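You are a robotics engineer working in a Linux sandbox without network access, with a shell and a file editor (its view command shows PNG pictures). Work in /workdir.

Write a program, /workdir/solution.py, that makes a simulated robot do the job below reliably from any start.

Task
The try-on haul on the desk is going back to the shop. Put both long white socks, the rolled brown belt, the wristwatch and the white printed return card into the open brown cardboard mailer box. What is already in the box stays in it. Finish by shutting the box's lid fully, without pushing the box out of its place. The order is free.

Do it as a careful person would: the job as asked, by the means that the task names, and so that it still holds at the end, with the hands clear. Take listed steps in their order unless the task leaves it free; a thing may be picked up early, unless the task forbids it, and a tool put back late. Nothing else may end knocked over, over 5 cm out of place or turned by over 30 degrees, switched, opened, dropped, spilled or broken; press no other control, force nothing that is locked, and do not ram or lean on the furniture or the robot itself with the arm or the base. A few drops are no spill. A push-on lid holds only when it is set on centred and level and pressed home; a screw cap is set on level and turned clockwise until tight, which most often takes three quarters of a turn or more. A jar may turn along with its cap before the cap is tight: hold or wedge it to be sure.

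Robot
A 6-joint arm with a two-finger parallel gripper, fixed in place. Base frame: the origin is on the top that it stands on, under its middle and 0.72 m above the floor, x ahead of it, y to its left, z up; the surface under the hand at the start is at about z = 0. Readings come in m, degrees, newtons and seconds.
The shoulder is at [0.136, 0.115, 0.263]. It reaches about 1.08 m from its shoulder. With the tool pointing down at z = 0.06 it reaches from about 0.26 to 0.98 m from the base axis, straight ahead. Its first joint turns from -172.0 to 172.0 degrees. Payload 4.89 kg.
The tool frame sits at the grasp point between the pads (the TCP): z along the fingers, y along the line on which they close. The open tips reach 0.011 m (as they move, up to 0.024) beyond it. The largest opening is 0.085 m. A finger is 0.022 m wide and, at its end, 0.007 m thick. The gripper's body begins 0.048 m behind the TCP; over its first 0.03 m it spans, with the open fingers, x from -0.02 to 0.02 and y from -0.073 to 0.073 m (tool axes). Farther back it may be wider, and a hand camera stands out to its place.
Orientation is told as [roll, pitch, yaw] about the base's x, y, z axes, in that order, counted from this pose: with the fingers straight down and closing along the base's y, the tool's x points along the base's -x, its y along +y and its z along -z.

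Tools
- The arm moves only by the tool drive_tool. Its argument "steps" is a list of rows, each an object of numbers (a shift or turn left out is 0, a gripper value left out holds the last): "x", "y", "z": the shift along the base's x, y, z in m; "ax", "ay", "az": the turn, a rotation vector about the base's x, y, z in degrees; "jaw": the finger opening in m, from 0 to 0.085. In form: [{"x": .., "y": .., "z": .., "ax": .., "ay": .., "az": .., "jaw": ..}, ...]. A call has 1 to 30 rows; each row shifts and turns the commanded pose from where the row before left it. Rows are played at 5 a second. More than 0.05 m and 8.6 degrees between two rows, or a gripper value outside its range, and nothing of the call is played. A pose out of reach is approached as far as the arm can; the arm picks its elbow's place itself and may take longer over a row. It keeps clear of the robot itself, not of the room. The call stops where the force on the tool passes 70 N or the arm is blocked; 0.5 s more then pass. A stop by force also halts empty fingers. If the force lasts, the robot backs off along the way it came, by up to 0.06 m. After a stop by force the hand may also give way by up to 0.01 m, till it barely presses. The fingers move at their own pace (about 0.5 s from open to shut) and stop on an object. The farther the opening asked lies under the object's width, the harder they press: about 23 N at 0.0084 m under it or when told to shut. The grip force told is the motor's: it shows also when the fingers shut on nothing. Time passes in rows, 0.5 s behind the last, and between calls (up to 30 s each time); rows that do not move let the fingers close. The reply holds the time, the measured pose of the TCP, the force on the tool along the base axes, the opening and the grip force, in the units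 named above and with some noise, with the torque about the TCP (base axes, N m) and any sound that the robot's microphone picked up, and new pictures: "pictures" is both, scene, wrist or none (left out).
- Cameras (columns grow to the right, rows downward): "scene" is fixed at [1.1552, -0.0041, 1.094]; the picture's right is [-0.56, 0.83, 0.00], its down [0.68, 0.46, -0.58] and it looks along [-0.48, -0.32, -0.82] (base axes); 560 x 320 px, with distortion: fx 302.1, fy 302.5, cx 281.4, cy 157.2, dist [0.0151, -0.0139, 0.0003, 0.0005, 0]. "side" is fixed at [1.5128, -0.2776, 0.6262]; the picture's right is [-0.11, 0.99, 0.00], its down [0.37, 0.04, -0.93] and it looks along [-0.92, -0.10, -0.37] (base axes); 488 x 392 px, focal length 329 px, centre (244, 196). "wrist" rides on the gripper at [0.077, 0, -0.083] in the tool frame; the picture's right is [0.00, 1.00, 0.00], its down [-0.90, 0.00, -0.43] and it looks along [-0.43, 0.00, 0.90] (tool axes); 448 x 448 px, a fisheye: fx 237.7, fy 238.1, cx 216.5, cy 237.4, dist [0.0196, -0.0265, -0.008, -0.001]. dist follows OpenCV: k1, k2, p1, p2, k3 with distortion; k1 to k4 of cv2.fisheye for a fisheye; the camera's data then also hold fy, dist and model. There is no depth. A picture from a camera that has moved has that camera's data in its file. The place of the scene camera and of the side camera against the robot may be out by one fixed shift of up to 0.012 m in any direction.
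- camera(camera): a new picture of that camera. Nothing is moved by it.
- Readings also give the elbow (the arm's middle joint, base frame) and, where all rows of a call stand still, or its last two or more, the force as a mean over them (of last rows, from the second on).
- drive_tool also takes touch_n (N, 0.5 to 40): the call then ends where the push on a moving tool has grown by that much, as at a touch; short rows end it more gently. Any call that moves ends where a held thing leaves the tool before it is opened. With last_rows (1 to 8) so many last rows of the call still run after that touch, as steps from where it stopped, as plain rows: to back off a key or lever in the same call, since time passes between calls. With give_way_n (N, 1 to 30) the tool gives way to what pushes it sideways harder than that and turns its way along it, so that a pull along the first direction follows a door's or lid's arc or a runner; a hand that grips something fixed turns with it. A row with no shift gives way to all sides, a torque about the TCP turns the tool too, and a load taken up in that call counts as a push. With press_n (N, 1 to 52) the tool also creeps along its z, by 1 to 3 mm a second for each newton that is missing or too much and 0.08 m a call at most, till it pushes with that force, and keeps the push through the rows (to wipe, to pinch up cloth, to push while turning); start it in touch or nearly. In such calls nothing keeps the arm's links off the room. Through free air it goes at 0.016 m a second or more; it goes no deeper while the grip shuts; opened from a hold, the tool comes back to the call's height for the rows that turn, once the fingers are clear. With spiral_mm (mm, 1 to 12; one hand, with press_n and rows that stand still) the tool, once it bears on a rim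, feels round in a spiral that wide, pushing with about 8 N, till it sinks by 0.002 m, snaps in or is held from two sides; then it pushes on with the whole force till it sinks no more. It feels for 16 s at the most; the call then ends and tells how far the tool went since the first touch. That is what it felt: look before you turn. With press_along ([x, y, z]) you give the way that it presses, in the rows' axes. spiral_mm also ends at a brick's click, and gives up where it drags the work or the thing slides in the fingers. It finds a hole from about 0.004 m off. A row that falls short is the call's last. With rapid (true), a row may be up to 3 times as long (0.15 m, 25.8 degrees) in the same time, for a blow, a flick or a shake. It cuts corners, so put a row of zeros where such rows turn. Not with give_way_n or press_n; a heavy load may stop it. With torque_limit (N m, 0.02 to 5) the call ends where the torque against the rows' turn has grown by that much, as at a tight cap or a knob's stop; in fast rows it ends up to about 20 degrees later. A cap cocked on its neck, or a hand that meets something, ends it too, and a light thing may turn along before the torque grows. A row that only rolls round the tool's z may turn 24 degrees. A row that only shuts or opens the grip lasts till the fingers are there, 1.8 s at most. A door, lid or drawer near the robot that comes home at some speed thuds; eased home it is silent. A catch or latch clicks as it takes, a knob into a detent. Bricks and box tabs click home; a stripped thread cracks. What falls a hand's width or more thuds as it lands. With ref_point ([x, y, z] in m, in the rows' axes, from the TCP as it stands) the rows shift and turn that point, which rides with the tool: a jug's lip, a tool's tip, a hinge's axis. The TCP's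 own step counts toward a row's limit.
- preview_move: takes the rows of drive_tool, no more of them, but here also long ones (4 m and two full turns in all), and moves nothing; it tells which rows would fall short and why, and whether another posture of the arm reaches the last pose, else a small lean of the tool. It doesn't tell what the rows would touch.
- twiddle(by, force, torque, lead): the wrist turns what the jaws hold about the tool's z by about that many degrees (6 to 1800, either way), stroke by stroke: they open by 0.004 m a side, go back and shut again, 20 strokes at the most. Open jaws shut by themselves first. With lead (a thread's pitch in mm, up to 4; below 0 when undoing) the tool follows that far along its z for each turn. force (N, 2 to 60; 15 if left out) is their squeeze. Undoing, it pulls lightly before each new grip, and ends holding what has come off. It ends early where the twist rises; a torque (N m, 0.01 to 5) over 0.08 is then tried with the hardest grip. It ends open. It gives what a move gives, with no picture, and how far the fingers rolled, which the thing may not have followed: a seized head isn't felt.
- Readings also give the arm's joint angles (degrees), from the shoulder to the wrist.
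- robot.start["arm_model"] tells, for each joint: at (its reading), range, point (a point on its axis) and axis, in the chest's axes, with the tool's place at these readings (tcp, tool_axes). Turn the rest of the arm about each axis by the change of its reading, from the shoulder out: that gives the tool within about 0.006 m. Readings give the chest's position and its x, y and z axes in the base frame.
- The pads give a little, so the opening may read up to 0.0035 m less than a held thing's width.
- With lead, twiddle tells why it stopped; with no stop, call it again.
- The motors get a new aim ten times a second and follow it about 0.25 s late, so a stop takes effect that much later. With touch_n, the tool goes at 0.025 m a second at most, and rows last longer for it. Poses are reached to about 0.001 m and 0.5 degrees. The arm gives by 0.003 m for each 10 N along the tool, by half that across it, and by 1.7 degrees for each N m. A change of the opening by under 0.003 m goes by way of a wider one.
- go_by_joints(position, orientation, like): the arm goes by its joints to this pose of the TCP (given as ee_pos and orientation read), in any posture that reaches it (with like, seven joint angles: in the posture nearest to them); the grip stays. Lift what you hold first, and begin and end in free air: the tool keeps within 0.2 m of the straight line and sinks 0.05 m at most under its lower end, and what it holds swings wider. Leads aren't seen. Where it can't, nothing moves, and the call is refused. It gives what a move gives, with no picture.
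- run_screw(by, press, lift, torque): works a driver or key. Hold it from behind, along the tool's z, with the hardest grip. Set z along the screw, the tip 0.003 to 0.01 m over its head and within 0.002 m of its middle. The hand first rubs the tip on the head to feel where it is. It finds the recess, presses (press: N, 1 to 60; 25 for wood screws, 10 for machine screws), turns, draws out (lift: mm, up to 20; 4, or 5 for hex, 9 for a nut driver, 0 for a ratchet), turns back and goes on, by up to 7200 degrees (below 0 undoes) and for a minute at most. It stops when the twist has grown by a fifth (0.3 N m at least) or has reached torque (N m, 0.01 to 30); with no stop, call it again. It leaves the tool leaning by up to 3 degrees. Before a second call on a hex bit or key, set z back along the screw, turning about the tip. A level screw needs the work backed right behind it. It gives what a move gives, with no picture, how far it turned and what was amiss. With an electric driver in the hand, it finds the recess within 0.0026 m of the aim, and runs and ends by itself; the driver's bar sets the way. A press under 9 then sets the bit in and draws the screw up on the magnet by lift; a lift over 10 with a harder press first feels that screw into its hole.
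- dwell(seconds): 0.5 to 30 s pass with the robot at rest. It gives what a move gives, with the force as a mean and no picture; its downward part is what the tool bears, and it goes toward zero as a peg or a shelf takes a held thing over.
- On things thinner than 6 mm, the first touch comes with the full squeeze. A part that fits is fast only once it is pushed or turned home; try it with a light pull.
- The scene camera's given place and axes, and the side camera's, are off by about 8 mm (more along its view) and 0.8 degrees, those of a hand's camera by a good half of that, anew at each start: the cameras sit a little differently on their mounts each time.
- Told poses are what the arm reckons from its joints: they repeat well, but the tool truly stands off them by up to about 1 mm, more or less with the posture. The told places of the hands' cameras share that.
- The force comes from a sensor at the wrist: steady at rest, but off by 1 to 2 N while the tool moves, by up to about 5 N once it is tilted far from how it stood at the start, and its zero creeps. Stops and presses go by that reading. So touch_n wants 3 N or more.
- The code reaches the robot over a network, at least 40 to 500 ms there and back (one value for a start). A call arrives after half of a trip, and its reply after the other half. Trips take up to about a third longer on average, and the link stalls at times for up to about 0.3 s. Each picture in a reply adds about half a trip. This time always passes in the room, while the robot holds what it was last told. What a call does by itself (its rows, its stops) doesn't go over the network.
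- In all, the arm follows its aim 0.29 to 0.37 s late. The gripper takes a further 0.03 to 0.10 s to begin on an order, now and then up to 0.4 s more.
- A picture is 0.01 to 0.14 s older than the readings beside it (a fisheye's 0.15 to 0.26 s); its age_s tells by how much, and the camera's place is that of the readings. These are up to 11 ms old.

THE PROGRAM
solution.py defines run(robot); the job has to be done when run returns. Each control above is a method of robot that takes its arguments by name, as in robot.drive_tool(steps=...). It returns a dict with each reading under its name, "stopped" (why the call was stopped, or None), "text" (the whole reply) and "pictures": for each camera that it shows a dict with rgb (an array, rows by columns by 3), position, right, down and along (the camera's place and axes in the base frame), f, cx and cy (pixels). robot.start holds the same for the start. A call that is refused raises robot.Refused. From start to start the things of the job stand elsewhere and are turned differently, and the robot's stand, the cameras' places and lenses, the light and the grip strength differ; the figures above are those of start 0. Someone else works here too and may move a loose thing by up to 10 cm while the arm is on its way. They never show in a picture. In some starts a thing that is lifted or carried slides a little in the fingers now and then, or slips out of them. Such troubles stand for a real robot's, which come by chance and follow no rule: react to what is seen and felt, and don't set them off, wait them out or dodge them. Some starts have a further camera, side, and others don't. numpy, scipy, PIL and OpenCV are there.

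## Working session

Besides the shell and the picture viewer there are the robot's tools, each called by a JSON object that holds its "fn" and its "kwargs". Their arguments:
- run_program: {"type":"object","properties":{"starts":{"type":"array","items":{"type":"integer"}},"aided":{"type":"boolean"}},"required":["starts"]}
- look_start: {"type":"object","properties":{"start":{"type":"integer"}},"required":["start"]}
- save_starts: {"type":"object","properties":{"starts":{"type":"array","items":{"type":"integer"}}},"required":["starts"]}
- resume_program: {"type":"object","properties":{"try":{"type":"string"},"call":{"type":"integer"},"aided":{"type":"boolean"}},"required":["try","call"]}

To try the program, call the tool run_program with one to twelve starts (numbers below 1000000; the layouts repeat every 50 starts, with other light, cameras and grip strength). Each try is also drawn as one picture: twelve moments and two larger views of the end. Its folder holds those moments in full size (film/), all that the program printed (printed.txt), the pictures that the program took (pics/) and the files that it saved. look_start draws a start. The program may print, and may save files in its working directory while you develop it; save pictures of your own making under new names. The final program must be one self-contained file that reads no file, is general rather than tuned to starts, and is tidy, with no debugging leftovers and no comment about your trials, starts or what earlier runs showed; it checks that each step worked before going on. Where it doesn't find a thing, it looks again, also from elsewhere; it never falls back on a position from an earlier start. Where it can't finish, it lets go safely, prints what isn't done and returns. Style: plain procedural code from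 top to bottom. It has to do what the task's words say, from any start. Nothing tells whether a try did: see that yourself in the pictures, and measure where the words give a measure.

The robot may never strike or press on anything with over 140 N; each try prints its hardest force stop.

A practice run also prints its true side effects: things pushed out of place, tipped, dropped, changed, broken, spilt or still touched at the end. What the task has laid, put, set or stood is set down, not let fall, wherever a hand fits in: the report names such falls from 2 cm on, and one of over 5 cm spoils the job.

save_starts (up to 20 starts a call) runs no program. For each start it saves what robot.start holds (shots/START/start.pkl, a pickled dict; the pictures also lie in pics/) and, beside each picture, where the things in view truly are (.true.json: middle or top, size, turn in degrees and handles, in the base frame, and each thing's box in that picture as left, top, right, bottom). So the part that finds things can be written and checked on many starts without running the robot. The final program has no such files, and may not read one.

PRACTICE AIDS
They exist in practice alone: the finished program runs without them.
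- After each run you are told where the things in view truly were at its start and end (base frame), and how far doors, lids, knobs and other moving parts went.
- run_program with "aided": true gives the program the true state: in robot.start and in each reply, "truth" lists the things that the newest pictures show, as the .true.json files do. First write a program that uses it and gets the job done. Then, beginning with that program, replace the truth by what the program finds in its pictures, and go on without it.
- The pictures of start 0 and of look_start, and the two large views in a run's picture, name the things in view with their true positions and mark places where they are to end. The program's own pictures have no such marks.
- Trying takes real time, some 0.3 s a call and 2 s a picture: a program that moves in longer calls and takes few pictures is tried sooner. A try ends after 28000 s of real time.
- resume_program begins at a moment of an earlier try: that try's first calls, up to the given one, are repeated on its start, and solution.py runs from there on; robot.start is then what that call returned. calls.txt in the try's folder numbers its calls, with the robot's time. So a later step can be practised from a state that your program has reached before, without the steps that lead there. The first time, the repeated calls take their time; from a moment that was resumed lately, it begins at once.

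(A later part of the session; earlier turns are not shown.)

{"fn": "run_program", "kwargs": {"starts": [7,1,3,4,6,8,9,10]}}

```text
start 7: the program ran to its end; ended at 356 s after 151 calls; force stops 0; side effects: none; picture: runs/015_start7/film.png
truly, at the start (base frame, m): white sock middle [0.327, 0.412, 0.008], its own corners (two of the hem, then the upper outer ends) [[0.194, 0.555, 0.01], [0.296, 0.34, 0.009], [0.502, 0.316, 0.01], [0.502, 0.378, 0.011]], the middle of its top edge [0.316, 0.437, 0.006], 100% lying open; mailer box middle [0.4, 0.78, 0.048], turned -90.0 degrees; white sock middle [0.29, 0.24, 0.01], its own corners (two of the hem, then the upper outer ends) [[0.164, 0.38, 0.01], [0.266, 0.165, 0.009], [0.363, 0.185, 0.032], [0.399, 0.228, 0.026]], the middle of its top edge [0.286, 0.262, 0.006], 96% lying open; rolled belt middle [0.115, 0.874, 0.019], turned 35.0 degrees; wristwatch middle [-0.037, 0.23, 0.014], turned 92.0 degrees; return card middle [0.555, 0.41, 0.0], its own corners [[0.514, 0.471, 0.0], [0.52, 0.344, 0.0], [0.596, 0.348, 0.0], [0.59, 0.475, 0.0]], 100% lying open; mailer lid middle [0.639, 0.78, 0.276], turned to 112.0 degrees (shut 0.0, open 112.0)
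truly, at the end (base frame, m): white sock middle [0.509, 0.782, 0.038], its own corners (two of the hem, then the upper outer ends) [[0.524, 0.864, 0.051], [0.446, 0.723, 0.029], [0.527, 0.87, 0.007], [0.558, 0.84, 0.007]], the middle of its top edge [0.529, 0.704, 0.05], 51% lying open; mailer box middle [0.4, 0.78, 0.048], turned -90.0 degrees; white sock middle [0.38, 0.775, 0.033], its own corners (two of the hem, then the upper outer ends) [[0.4, 0.845, 0.045], [0.315, 0.721, 0.023], [0.423, 0.87, 0.023], [0.454, 0.845, 0.034]], the middle of its top edge [0.399, 0.691, 0.042], 57% lying open; rolled belt middle [0.29, 0.73, 0.038], turned 98.0 degrees; wristwatch middle [0.291, 0.85, 0.027], turned -178.0 degrees; return card middle [0.414, 0.877, 0.037], its own corners [[0.454, 0.821, 0.064], [0.45, 0.936, 0.01], [0.374, 0.934, 0.011], [0.378, 0.819, 0.064]], 99% lying open; mailer lid middle [0.378, 0.78, 0.092], turned to -0.0 degrees (shut 0.0, open 112.0)
truly, parts that move: mailer lid turns from 0 (shut) to 112 (open) degrees: 112 at the start, -0 to 112 on the way, -0 at the end; wide desk drawer slides from 0 (shut) to 328 (open) mm: 0 at the start, 0 to 0 on the way, 0 at the end; parcel scale tare button slides from 0 (shut) to 2 (open) mm: -0 at the start, -0 to -0 on the way, -0 at the end

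start 1: the program ran to its end; ended at 320 s after 157 calls; force stops 0; side effects: none; picture: runs/015_start1/film.png
truly, at the start (base frame, m): white sock middle [0.327, 0.462, 0.008], its own corners (two of the hem, then the upper outer ends) [[0.194, 0.605, 0.01], [0.296, 0.39, 0.009], [0.502, 0.366, 0.01], [0.502, 0.428, 0.011]], the middle of its top edge [0.316, 0.487, 0.006], 100% lying open; mailer box middle [0.4, 0.83, 0.048], turned -90.0 degrees; white sock middle [0.29, 0.29, 0.01], its own corners (two of the hem, then the upper outer ends) [[0.164, 0.43, 0.01], [0.266, 0.215, 0.009], [0.363, 0.235, 0.032], [0.399, 0.278, 0.026]], the middle of its top edge [0.286, 0.312, 0.006], 96% lying open; rolled belt middle [0.064, 0.728, 0.019], turned -60.0 degrees; wristwatch middle [0.021, 0.572, 0.014], turned 79.0 degrees; return card middle [0.555, 0.46, 0.0], its own corners [[0.514, 0.521, 0.0], [0.52, 0.394, 0.0], [0.596, 0.398, 0.0], [0.59, 0.525, 0.0]], 100% lying open; mailer lid middle [0.639, 0.83, 0.276], turned to 112.0 degrees (shut 0.0, open 112.0)
truly, at the end (base frame, m): white sock middle [0.501, 0.839, 0.041], its own corners (two of the hem, then the upper outer ends) [[0.512, 0.914, 0.058], [0.438, 0.784, 0.025], [0.524, 0.934, 0.008], [0.559, 0.908, 0.007]], the middle of its top edge [0.52, 0.755, 0.055], 54% lying open; mailer box middle [0.4, 0.83, 0.048], turned -90.0 degrees; white sock middle [0.374, 0.832, 0.033], its own corners (two of the hem, then the upper outer ends) [[0.382, 0.906, 0.042], [0.312, 0.775, 0.027], [0.411, 0.915, 0.022], [0.448, 0.914, 0.033]], the middle of its top edge [0.399, 0.746, 0.035], 57% lying open; rolled belt middle [0.308, 0.713, 0.038], turned 140.0 degrees; wristwatch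 middle [0.294, 0.89, 0.03], turned 127.0 degrees; return card middle [0.406, 0.939, 0.035], its own corners [[0.453, 0.888, 0.059], [0.434, 1.003, 0.009], [0.359, 0.991, 0.011], [0.378, 0.876, 0.061]], 99% lying open; mailer lid middle [0.378, 0.83, 0.092], turned to -0.0 degrees (shut 0.0, open 112.0)
truly, parts that move: mailer lid turns from 0 (shut) to 112 (open) degrees: 112 at the start, -0 to 112 on the way, -0 at the end; wide desk drawer slides from 0 (shut) to 328 (open) mm: 0 at the start, 0 to 0 on the way, 0 at the end; parcel scale tare button slides from 0 (shut) to 2 (open) mm: -0 at the start, -0 to -0 on the way, -0 at the end; left top desk drawer slides from 0 (shut) to 367 (open) mm: 0 at the start, 0 to 0 on the way, 0 at the end; left middle desk drawer slides from 0 (shut) to 367 (open) mm: 0 at the start, 0 to 0 on the way, 0 at the end
the belt: stopped in row 7: the held thing left the tool; the commanded pose is now the measured one

start 3: the program ran to its end; ended at 334 s after 152 calls; force stops 0; side effects: none; picture: runs/015_start3/film.png
truly, at the start (base frame, m): white sock middle [0.593, 0.131, 0.008], its own corners (two of the hem, then the upper outer ends) [[0.6, 0.326, 0.01], [0.521, 0.102, 0.009], [0.649, -0.061, 0.01], [0.693, -0.017, 0.011]], the middle of its top edge [0.603, 0.157, 0.006], 100% lying open; mailer box middle [0.905, 0.339, 0.048], turned -135.0 degrees; white sock middle [0.445, 0.035, 0.01], its own corners (two of the hem, then the upper outer ends) [[0.455, 0.223, 0.01], [0.376, -0.001, 0.009], [0.459, -0.055, 0.032], [0.514, -0.051, 0.026]], the middle of its top edge [0.458, 0.054, 0.006], 96% lying open; rolled belt middle [0.567, 0.637, 0.019], turned 53.0 degrees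; wristwatch middle [0.477, 0.324, 0.014], turned -115.0 degrees; return card middle [0.753, -0.032, 0.0], its own corners [[0.767, 0.041, 0.0], [0.682, -0.054, 0.0], [0.739, -0.104, 0.0], [0.824, -0.01, 0.0]], 100% lying open; mailer lid middle [1.074, 0.171, 0.276], turned to 112.0 degrees (shut 0.0, open 112.0)
truly, at the end (base frame, m): white sock middle [0.984, 0.261, 0.038], its own corners (two of the hem, then the upper outer ends) [[1.068, 0.301, 0.043], [0.888, 0.263, 0.031], [1.058, 0.315, 0.007], [1.061, 0.272, 0.006]], the middle of its top edge [0.943, 0.197, 0.047], 50% lying open; mailer box middle [0.905, 0.339, 0.048], turned -135.0 degrees; white sock middle [0.892, 0.349, 0.034], its own corners (two of the hem, then the upper outer ends) [[0.95, 0.387, 0.045], [0.811, 0.358, 0.024], [0.971, 0.395, 0.022], [0.994, 0.356, 0.027]], the middle of its top edge [0.843, 0.275, 0.039], 56% lying open; rolled belt middle [0.77, 0.356, 0.038], turned -109.0 degrees; wristwatch middle [0.876, 0.453, 0.032], turned -107.0 degrees; return card middle [0.997, 0.423, 0.032], its own corners [[0.971, 0.36, 0.06], [1.067, 0.424, 0.007], [1.024, 0.486, 0.004], [0.927, 0.422, 0.056]], 99% lying open; mailer lid middle [0.889, 0.355, 0.092], turned to -0.0 degrees (shut 0.0, open 112.0)
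truly, parts that move: mailer lid turns from 0 (shut) to 112 (open) degrees: 112 at the start, -0 to 112 on the way, -0 at the end; wide desk drawer slides from 0 (shut) to 328 (open) mm: 0 at the start, 0 to 0 on the way, 0 at the end; parcel scale tare button slides from 0 (shut) to 2 (open) mm: -0 at the start, -0 to -0 on the way, -0 at the end; left top desk drawer slides from 0 (shut) to 367 (open) mm: 0 at the start, 0 to 0 on the way, 0 at the end
the watch: it is no longer where it was

start 4: the program ran to its end; ended at 347 s after 161 calls; force stops 0; side effects: none; picture: runs/015_start4/film.png
truly, at the start (base frame, m): white sock middle [0.522, 0.06, 0.008], its own corners (two of the hem, then the upper outer ends) [[0.529, 0.255, 0.01], [0.45, 0.031, 0.009], [0.578, -0.131, 0.01], [0.622, -0.087, 0.011]], the middle of its top edge [0.532, 0.086, 0.006], 100% lying open; mailer box middle [0.834, 0.269, 0.048], turned -135.0 degrees; white sock middle [0.374, -0.035, 0.01], its own corners (two of the hem, then the upper outer ends) [[0.385, 0.153, 0.01], [0.305, -0.071, 0.009], [0.388, -0.125, 0.032], [0.443, -0.121, 0.026]], the middle of its top edge [0.388, -0.017, 0.006], 96% lying open; rolled belt middle [0.287, 0.338, 0.019], turned 52.0 degrees; wristwatch middle [0.396, 0.24, 0.014], turned 18.0 degrees; return card middle [0.682, -0.102, 0.0], its own corners [[0.697, -0.03, 0.0], [0.612, -0.124, 0.0], [0.668, -0.175, 0.0], [0.753, -0.081, 0.0]], 100% lying open; mailer lid middle [1.003, 0.1, 0.276], turned to 112.0 degrees (shut 0.0, open 112.0)
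truly, at the end (base frame, m): white sock middle [0.905, 0.199, 0.039], its own corners (two of the hem, then the upper outer ends) [[0.994, 0.245, 0.035], [0.803, 0.19, 0.033], [0.976, 0.25, 0.009], [0.987, 0.195, 0.014]], the middle of its top edge [0.874, 0.139, 0.052], 52% lying open; mailer box middle [0.834, 0.269, 0.048], turned -135.0 degrees; white sock middle [0.374, -0.035, 0.01], its own corners (two of the hem, then the upper outer ends) [[0.385, 0.153, 0.01], [0.305, -0.071, 0.009], [0.388, -0.125, 0.032], [0.443, -0.121, 0.026]], the middle of its top edge [0.388, -0.017, 0.006], 96% lying open; rolled belt middle [0.745, 0.268, 0.038], turned -39.0 degrees; wristwatch middle [0.816, 0.358, 0.034], turned 4.0 degrees; return card middle [0.923, 0.337, 0.021], its own corners [[0.904, 0.267, 0.033], [0.996, 0.354, 0.021], [0.943, 0.408, 0.009], [0.851, 0.321, 0.022]], 100% lying open; mailer lid middle [0.818, 0.285, 0.092], turned to -0.0 degrees (shut 0.0, open 112.0)
truly, parts that move: mailer lid turns from 0 (shut) to 112 (open) degrees: 112 at the start, -0 to 112 on the way, -0 at the end; wide desk drawer slides from 0 (shut) to 328 (open) mm: 0 at the start, 0 to 0 on the way, 0 at the end
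the sock: no grip was found that the arm can reach
the sock: no grip was found that the arm can reach
the sock: no grip was found that the arm can reach
the sock: no grip was found that the arm can reach
the sock: no grip was found that the arm can reach
the sock: no grip was found that the arm can reach
the sock: no grip was found that the arm can reach
the sock: no grip was found that the arm can reach
failed sock

start 6: the program ran to its end; ended at 315 s after 138 calls; force stops 0; side effects: none; picture: runs/015_start6/film.png
truly, at the start (base frame, m): white sock middle [0.558, 0.095, 0.008], its own corners (two of the hem, then the upper outer ends) [[0.565, 0.29, 0.01], [0.485, 0.067, 0.009], [0.613, -0.096, 0.01], [0.657, -0.052, 0.011]], the middle of its top edge [0.568, 0.121, 0.006], 100% lying open; mailer box middle [0.87, 0.304, 0.048], turned -135.0 degrees; white sock middle [0.41, 0.0, 0.01], its own corners (two of the hem, then the upper outer ends) [[0.42, 0.188, 0.01], [0.341, -0.036, 0.009], [0.423, -0.09, 0.032], [0.479, -0.086, 0.026]], the middle of its top edge [0.423, 0.019, 0.006], 96% lying open; rolled belt middle [0.59, 0.5, 0.019], turned 50.0 degrees; wristwatch middle [0.321, 0.371, 0.014], turned 92.0 degrees; return card middle [0.718, -0.067, 0.0], its own corners [[0.732, 0.005, 0.0], [0.647, -0.089, 0.0], [0.703, -0.14, 0.0], [0.788, -0.045, 0.0]], 100% lying open; mailer lid middle [1.039, 0.135, 0.276], turned to 112.0 degrees (shut 0.0, open 112.0)
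truly, at the end (base frame, m): white sock middle [0.944, 0.234, 0.042], its own corners (two of the hem, then the upper outer ends) [[1.017, 0.279, 0.056], [0.853, 0.234, 0.027], [1.026, 0.287, 0.011], [1.034, 0.242, 0.007]], the middle of its top edge [0.905, 0.167, 0.056], 54% lying open; mailer box middle [0.87, 0.304, 0.048], turned -135.0 degrees; white sock middle [0.859, 0.319, 0.032], its own corners (two of the hem, then the upper outer ends) [[0.906, 0.337, 0.037], [0.783, 0.343, 0.025], [0.978, 0.361, 0.023], [0.979, 0.312, 0.043]], the middle of its top edge [0.803, 0.25, 0.028], 61% lying open; rolled belt middle [0.729, 0.316, 0.037], turned -134.0 degrees; wristwatch middle [0.854, 0.451, 0.023], turned 161.0 degrees; return card middle [0.954, 0.379, 0.033], its own corners [[0.942, 0.31, 0.057], [1.024, 0.399, 0.019], [0.966, 0.448, 0.01], [0.884, 0.358, 0.047]], 100% lying open; mailer lid middle [0.854, 0.32, 0.092], turned to -0.0 degrees (shut 0.0, open 112.0)
truly, parts that move: mailer lid turns from 0 (shut) to 112 (open) degrees: 112 at the start, -0 to 112 on the way, -0 at the end; parcel scale tare button slides from 0 (shut) to 2 (open) mm: -0 at the start, -0 to -0 on the way, -0 at the end; wide desk drawer slides from 0 (shut) to 328 (open) mm: 0 at the start, 0 to 0 on the way, 0 at the end

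start 8: the program ran to its end; ended at 334 s after 164 calls; force stops 0; side effects: none; picture: runs/015_start8/film.png
truly, at the start (base frame, m): white sock middle [0.522, 0.06, 0.008], its own corners (two of the hem, then the upper outer ends) [[0.53, 0.255, 0.01], [0.45, 0.031, 0.009], [0.578, -0.131, 0.01], [0.622, -0.087, 0.011]], the middle of its top edge [0.532, 0.086, 0.006], 100% lying open; mailer box middle [0.834, 0.269, 0.048], turned -135.0 degrees; white sock middle [0.374, -0.035, 0.01], its own corners (two of the hem, then the upper outer ends) [[0.385, 0.153, 0.01], [0.305, -0.071, 0.009], [0.388, -0.126, 0.032], [0.443, -0.121, 0.026]], the middle of its top edge [0.388, -0.017, 0.006], 96% lying open; rolled belt middle [0.542, 0.509, 0.019], turned -109.0 degrees; wristwatch middle [0.261, 0.352, 0.014], turned -170.0 degrees; return card middle [0.682, -0.103, 0.0], its own corners [[0.697, -0.03, 0.0], [0.612, -0.124, 0.0], [0.668, -0.175, 0.0], [0.753, -0.081, 0.0]], 100% lying open; mailer lid middle [1.003, 0.1, 0.276], turned to 112.0 degrees (shut 0.0, open 112.0)
truly, at the end (base frame, m): white sock middle [0.906, 0.188, 0.04], its own corners (two of the hem, then the upper outer ends) [[0.976, 0.244, 0.052], [0.814, 0.184, 0.03], [0.973, 0.229, 0.007], [0.979, 0.188, 0.007]], the middle of its top edge [0.871, 0.122, 0.051], 52% lying open; mailer box middle [0.834, 0.269, 0.048], turned -135.0 degrees; white sock middle [0.374, -0.035, 0.01], its own corners (two of the hem, then the upper outer ends) [[0.385, 0.153, 0.01], [0.305, -0.071, 0.009], [0.388, -0.126, 0.032], [0.443, -0.121, 0.026]], the middle of its top edge [0.388, -0.017, 0.006], 96% lying open; rolled belt middle [0.729, 0.26, 0.036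], turned -95.0 degrees; wristwatch middle [0.793, 0.345, 0.036], turned -67.0 degrees; return card middle [0.896, 0.325, 0.021], its own corners [[0.879, 0.253, 0.025], [0.968, 0.344, 0.02], [0.914, 0.397, 0.016], [0.825, 0.306, 0.021]], 100% lying open; mailer lid middle [0.818, 0.285, 0.092], turned to -0.0 degrees (shut 0.0, open 112.0)
truly, parts that move: mailer lid turns from 0 (shut) to 112 (open) degrees: 112 at the start, -0 to 112 on the way, -0 at the end; wide desk drawer slides from 0 (shut) to 328 (open) mm: 0 at the start, 0 to 0 on the way, 0 at the end; parcel scale tare button slides from 0 (shut) to 2 (open) mm: -0 at the start, -0 to -0 on the way, -0 at the end
the sock: no grip was found that the arm can reach
the sock: no grip was found that the arm can reach
the sock: no grip was found that the arm can reach
the sock: no grip was found that the arm can reach
the sock: no grip was found that the arm can reach
the sock: no grip was found that the arm can reach
the sock: no grip was found that the arm can reach
the sock: no grip was found that the arm can reach
failed sock

start 9: the program ran to its end; ended at 351 s after 159 calls; force stops 0; side effects: none; picture: runs/015_start9/film.png
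truly, at the start (base frame, m): white sock middle [0.522, 0.06, 0.008], its own corners (two of the hem, then the upper outer ends) [[0.529, 0.255, 0.01], [0.45, 0.031, 0.009], [0.578, -0.131, 0.01], [0.622, -0.087, 0.011]], the middle of its top edge [0.532, 0.086, 0.006], 100% lying open; mailer box middle [0.834, 0.269, 0.048], turned -135.0 degrees; white sock middle [0.374, -0.035, 0.01], its own corners (two of the hem, then the upper outer ends) [[0.385, 0.153, 0.01], [0.305, -0.071, 0.009], [0.388, -0.125, 0.032], [0.443, -0.121, 0.026]], the middle of its top edge [0.388, -0.017, 0.006], 96% lying open; rolled belt middle [0.453, 0.547, 0.019], turned 63.0 degrees; wristwatch middle [0.266, 0.326, 0.014], turned 59.0 degrees; return card middle [0.682, -0.102, 0.0], its own corners [[0.697, -0.03, 0.0], [0.612, -0.124, 0.0], [0.668, -0.175, 0.0], [0.753, -0.081, 0.0]], 100% lying open; mailer lid middle [1.003, 0.1, 0.276], turned to 112.0 degrees (shut 0.0, open 112.0)
truly, at the end (base frame, m): white sock middle [0.907, 0.189, 0.04], its own corners (two of the hem, then the upper outer ends) [[0.981, 0.232, 0.053], [0.815, 0.19, 0.033], [0.982, 0.241, 0.008], [0.991, 0.197, 0.007]], the middle of its top edge [0.868, 0.119, 0.05], 53% lying open; mailer box middle [0.834, 0.269, 0.048], turned -135.0 degrees; white sock middle [0.81, 0.28, 0.034], its own corners (two of the hem, then the upper outer ends) [[0.873, 0.314, 0.047], [0.729, 0.292, 0.024], [0.894, 0.318, 0.022], [0.907, 0.278, 0.025]], the middle of its top edge [0.764, 0.213, 0.039], 54% lying open; rolled belt middle [0.71, 0.311, 0.038], turned 59.0 degrees; wristwatch middle [0.813, 0.411, 0.023], turned 169.0 degrees; return card middle [0.924, 0.339, 0.032], its own corners [[0.909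, 0.269, 0.051], [0.992, 0.354, 0.006], [0.94, 0.409, 0.012], [0.857, 0.324, 0.058]], 98% lying open; mailer lid middle [0.818, 0.285, 0.092], turned to -0.0 degrees (shut 0.0, open 112.0)
truly, parts that move: mailer lid turns from 0 (shut) to 112 (open) degrees: 112 at the start, -0 to 112 on the way, -0 at the end; wide desk drawer slides from 0 (shut) to 328 (open) mm: 0 at the start, 0 to 0 on the way, 0 at the end; parcel scale tare button slides from 0 (shut) to 2 (open) mm: -0 at the start, -0 to -0 on the way, -0 at the end; left top desk drawer slides from 0 (shut) to 367 (open) mm: 0 at the start, 0 to 0 on the way, 0 at the end
the sock: no grip was found that the arm can reach
the watch: it is no longer where it was

start 10: the program ran to its end; ended at 316 s after 147 calls; force stops 0; side effects: none; picture: runs/015_start10/film.png
truly, at the start (base frame, m): white sock middle [0.461, -0.327, 0.008], its own corners (two of the hem, then the upper outer ends) [[0.605, -0.194, 0.01], [0.39, -0.296, 0.009], [0.366, -0.502, 0.01], [0.428, -0.502, 0.011]], the middle of its top edge [0.487, -0.316, 0.006], 100% lying open; mailer box middle [0.83, -0.4, 0.048], turned 180.0 degrees; white sock middle [0.29, -0.29, 0.01], its own corners (two of the hem, then the upper outer ends) [[0.43, -0.164, 0.01], [0.215, -0.266, 0.009], [0.235, -0.363, 0.032], [0.278, -0.399, 0.026]], the middle of its top edge [0.312, -0.286, 0.006], 96% lying open; rolled belt middle [0.603, 0.0, 0.019], turned -77.0 degrees; wristwatch middle [0.336, 0.074, 0.014], turned 163.0 degrees; return card middle [0.46, -0.555, 0.0], its own corners [[0.521, -0.514, 0.0], [0.394, -0.521, 0.0], [0.398, -0.596, 0.0], [0.525, -0.59, 0.0]], 100% lying open; mailer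 lid middle [0.83, -0.639, 0.276], turned to 112.0 degrees (shut 0.0, open 112.0)
truly, at the end (base frame, m): white sock middle [0.84, -0.503, 0.041], its own corners (two of the hem, then the upper outer ends) [[0.921, -0.525, 0.058], [0.779, -0.437, 0.026], [0.925, -0.528, 0.008], [0.903, -0.559, 0.007]], the middle of its top edge [0.763, -0.52, 0.052], 54% lying open; mailer box middle [0.83, -0.4, 0.048], turned 180.0 degrees; white sock middle [0.837, -0.364, 0.033], its own corners (two of the hem, then the upper outer ends) [[0.904, -0.373, 0.046], [0.789, -0.299, 0.028], [0.926, -0.403, 0.02], [0.926, -0.445, 0.029]], the middle of its top edge [0.75, -0.385, 0.025], 59% lying open; rolled belt middle [0.72, -0.348, 0.039], turned -84.0 degrees; wristwatch middle [0.922, -0.303, 0.026], turned -77.0 degrees; return card middle [0.947, -0.408, 0.033], its own corners [[0.896, -0.457, 0.055], [1.011, -0.435, 0.007], [0.999, -0.36, 0.011], [0.883, -0.382, 0.058]], 100% lying open; mailer lid middle [0.83, -0.378, 0.092], turned to -0.0 degrees (shut 0.0, open 112.0)
truly, parts that move: mailer lid turns from 0 (shut) to 112 (open) degrees: 112 at the start, -0 to 112 on the way, -0 at the end; parcel scale tare button slides from 0 (shut) to 2 (open) mm: -0 at the start, -0 to -0 on the way, -0 at the end; wide desk drawer slides from 0 (shut) to 328 (open) mm: 0 at the start, 0 to 0 on the way, 0 at the end; left top desk drawer slides from 0 (shut) to 367 (open) mm: 0 at the start, 0 to 0 on the way, 0 at the end
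the belt: it is no longer where it was
```

```bash
cd /workdir; cut -c1-150 runs/015_start1/log.txt | awk '/belt/{f=1} f' | head -48 | grep -v "'look:\|pic" | sed 's/array//g'; for s in 1 3 4 6 7 8 9 10; do echo -n "$s: "; grep -E "close_fingers|carry_to_wall|lower_until" runs/015_start$s/log.txt | sed -E 's/.*\] tilt ([0-9]+) F.* w ([0-9.]+).*/\2/' | tr '\n' ' '; echo; done
```

```text
    belt [(([-0.089,  0.349]), 0.096, -123), (([-0.247, -0.339]), 0.016, -103)]
#39 78.2 [-0.089  0.349  0.18 ] tilt 0 F [0.8, -0.3, 0.2] w 0.0851 ['travel:280', 'view_of:725'] 
    belt [(([-0.092,  0.347]), 0.147, -125)]
#42 84.4 [-0.089  0.352  0.088] tilt 8 F [0.7, 0.0, 0.3] w 0.0851 ['travel:280', 'look_closely:926'] 
#43 86.3 [-0.089  0.353  0.062] tilt 8 F [1.0, -0.2, 1.7] w 0.0851 ['look_closely:927', 'locate:940'] 
    belt [(([-0.091,  0.337]), 0.123, -125)]
#46 93.7 [-0.089  0.353  0.087] tilt 8 F [0.8, 1.1, 0.5] w 0.0851 ['travel:280', 'look_closely:926'] 
#47 95.5 [-0.089  0.352  0.061] tilt 8 F [0.5, 0.2, 0.7] w 0.0851 ['look_closely:927', 'locate:940'] 
    belt [(([-0.101,  0.345]), 0.125, -125)]
#50 98.0 [-0.151  0.314  0.074] tilt 8 F [1.0, 0.3, 1.3] w 0.0361 ['take:949', 'pack_rigid:974'] 
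#51 100.7 [-0.154  0.309  0.03 ] tilt 8 F [0.4, 0.2, 1.1] w 0.0361 ['take:950', 'pack_rigid:974'] 
#52 103.6 [-0.154  0.31   0.03 ] tilt 9 F [0.2, 0.0, 1.5] w 0.0039 ['close_fingers:851', 'take:952'] 
#53 106.2 [-0.154  0.23   0.079] tilt 8 F [0.8, -0.5, 0.2] w 0.0 ['carry_to_wall:964', 'pack_rigid:975'] stopped in row 7: the held thing left the too
#54 107.4 [-0.154  0.23   0.079] tilt 8 F [0.7, 0.0, 0.3] w 0.0248 ['set_fingers:232', 'let_go:1250'] 
#55 108.9 [-0.155  0.23   0.17 ] tilt 8 F [-0.3, 0.1, -0.3] w 0.0248 ['let_go:1251', 'pack:1279'] 
#56 112.7 [-0.068  0.024  0.254] tilt 12 F [0.7, -1.2, 0.0] w 0.0851 ['travel:280', 'view_of:725'] 
    box 0.76 [0.395 0.837] 180.0 115.25
#59 116.2 [-0.092  0.347  0.18 ] tilt 0 F [1.2, 0.0, 0.4] w 0.0851 ['travel:280', 'view_of:725'] 
    belt [(([-0.103,  0.331]), 0.147, -131)]
#62 122.7 [-0.103  0.331  0.086] tilt 0 F [0.8, -0.1, 0.6] w 0.0851 ['travel:280', 'look_closely:926'] 
#63 124.6 [-0.103  0.331  0.06 ] tilt 0 F [0.7, 0.0, 0.9] w 0.0851 ['look_closely:927', 'locate:940'] 
    belt [(([-0.102,  0.321]), 0.12, -131)]
#66 132.0 [-0.103  0.332  0.086] tilt 0 F [0.7, -0.6, 0.5] w 0.0851 ['travel:280', 'look_closely:926'] 
#67 133.9 [-0.103  0.331  0.061] tilt 0 F [1.1, -0.2, 0.4] w 0.0851 ['look_closely:927', 'locate:940'] 
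    belt [(([-0.113,  0.329]), 0.136, -131)]
#70 136.3 [-0.168  0.3    0.072] tilt 1 F [-0.9, -0.3, 0.1] w 0.0361 ['take:949', 'pack_rigid:974'] 
#71 138.8 [-0.169  0.3    0.028] tilt 0 F [0.9, 0.3, 0.2] w 0.0361 ['take:950', 'pack_rigid:974'] 
#72 141.1 [-0.169  0.3    0.028] tilt 0 F [0.8, 0.7, 0.9] w 0.0037 ['close_fingers:851', 'take:952'] 
#73 143.0 [-0.169  0.239  0.078] tilt 0 F [0.2, 0.0, -1.3] w 0.0037 ['carry_to_wall:964', 'pack_rigid:975'] 
#74 148.5 [-0.09   0.123  0.169] tilt 0 F [0.1, 0.4, -1.3] w 0.0037 ['travel:280', 'pack_rigid:977'] 
#75 150.0 [-0.09   0.123  0.093] tilt 0 F [0.4, -0.7, -0.8] w 0.0037 ['pack_rigid:978', 'pack:1275'] 
#76 152.8 [-0.09   0.123  0.052] tilt 0 F [-0.5, -1.2, 1.9] w 0.0037 ['lower_until_touch:857', 'pack_rigid:979'] stopped in row 11: the force on the t
#77 154.1 [-0.091  0.123  0.051] tilt 0 F [0.1, -0.3, 0.5] w 0.0221 ['set_fingers:232', 'pack_rigid:981'] 
#78 155.4 [-0.09   0.122  0.101] tilt 0 F [0.2, -0.2, -0.5] w 0.0221 ['pack_rigid:983', 'pack:1275'] 
1: 0.0039 0.0 0.0037 0.0037 0.0037 0.0423 0.0423 0.0423 0.0016 
3: 0.0036 0.0036 0.0036 0.0428 0.0428 0.0428 0.0017 
4: 0.0037 0.0037 0.0037 0.0425 0.0425 0.0425 0.0015 
6: 0.0039 0.0039 0.0039 0.0039 0.0424 0.0424 0.0424 0.0016 
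7: 0.004 0.004 0.004 0.004 0.0428 0.0428 0.0428 0.0016 
8: 0.0032 0.0035 0.0032 0.0422 0.0422 0.0422 0.0016 
9: 0.0032 0.0032 0.0032 0.0032 0.0423 0.0423 0.0423 0.0017 
10: 0.0041 0.0041 0.0041 0.0423 0.0423 0.0423 0.0015 
```

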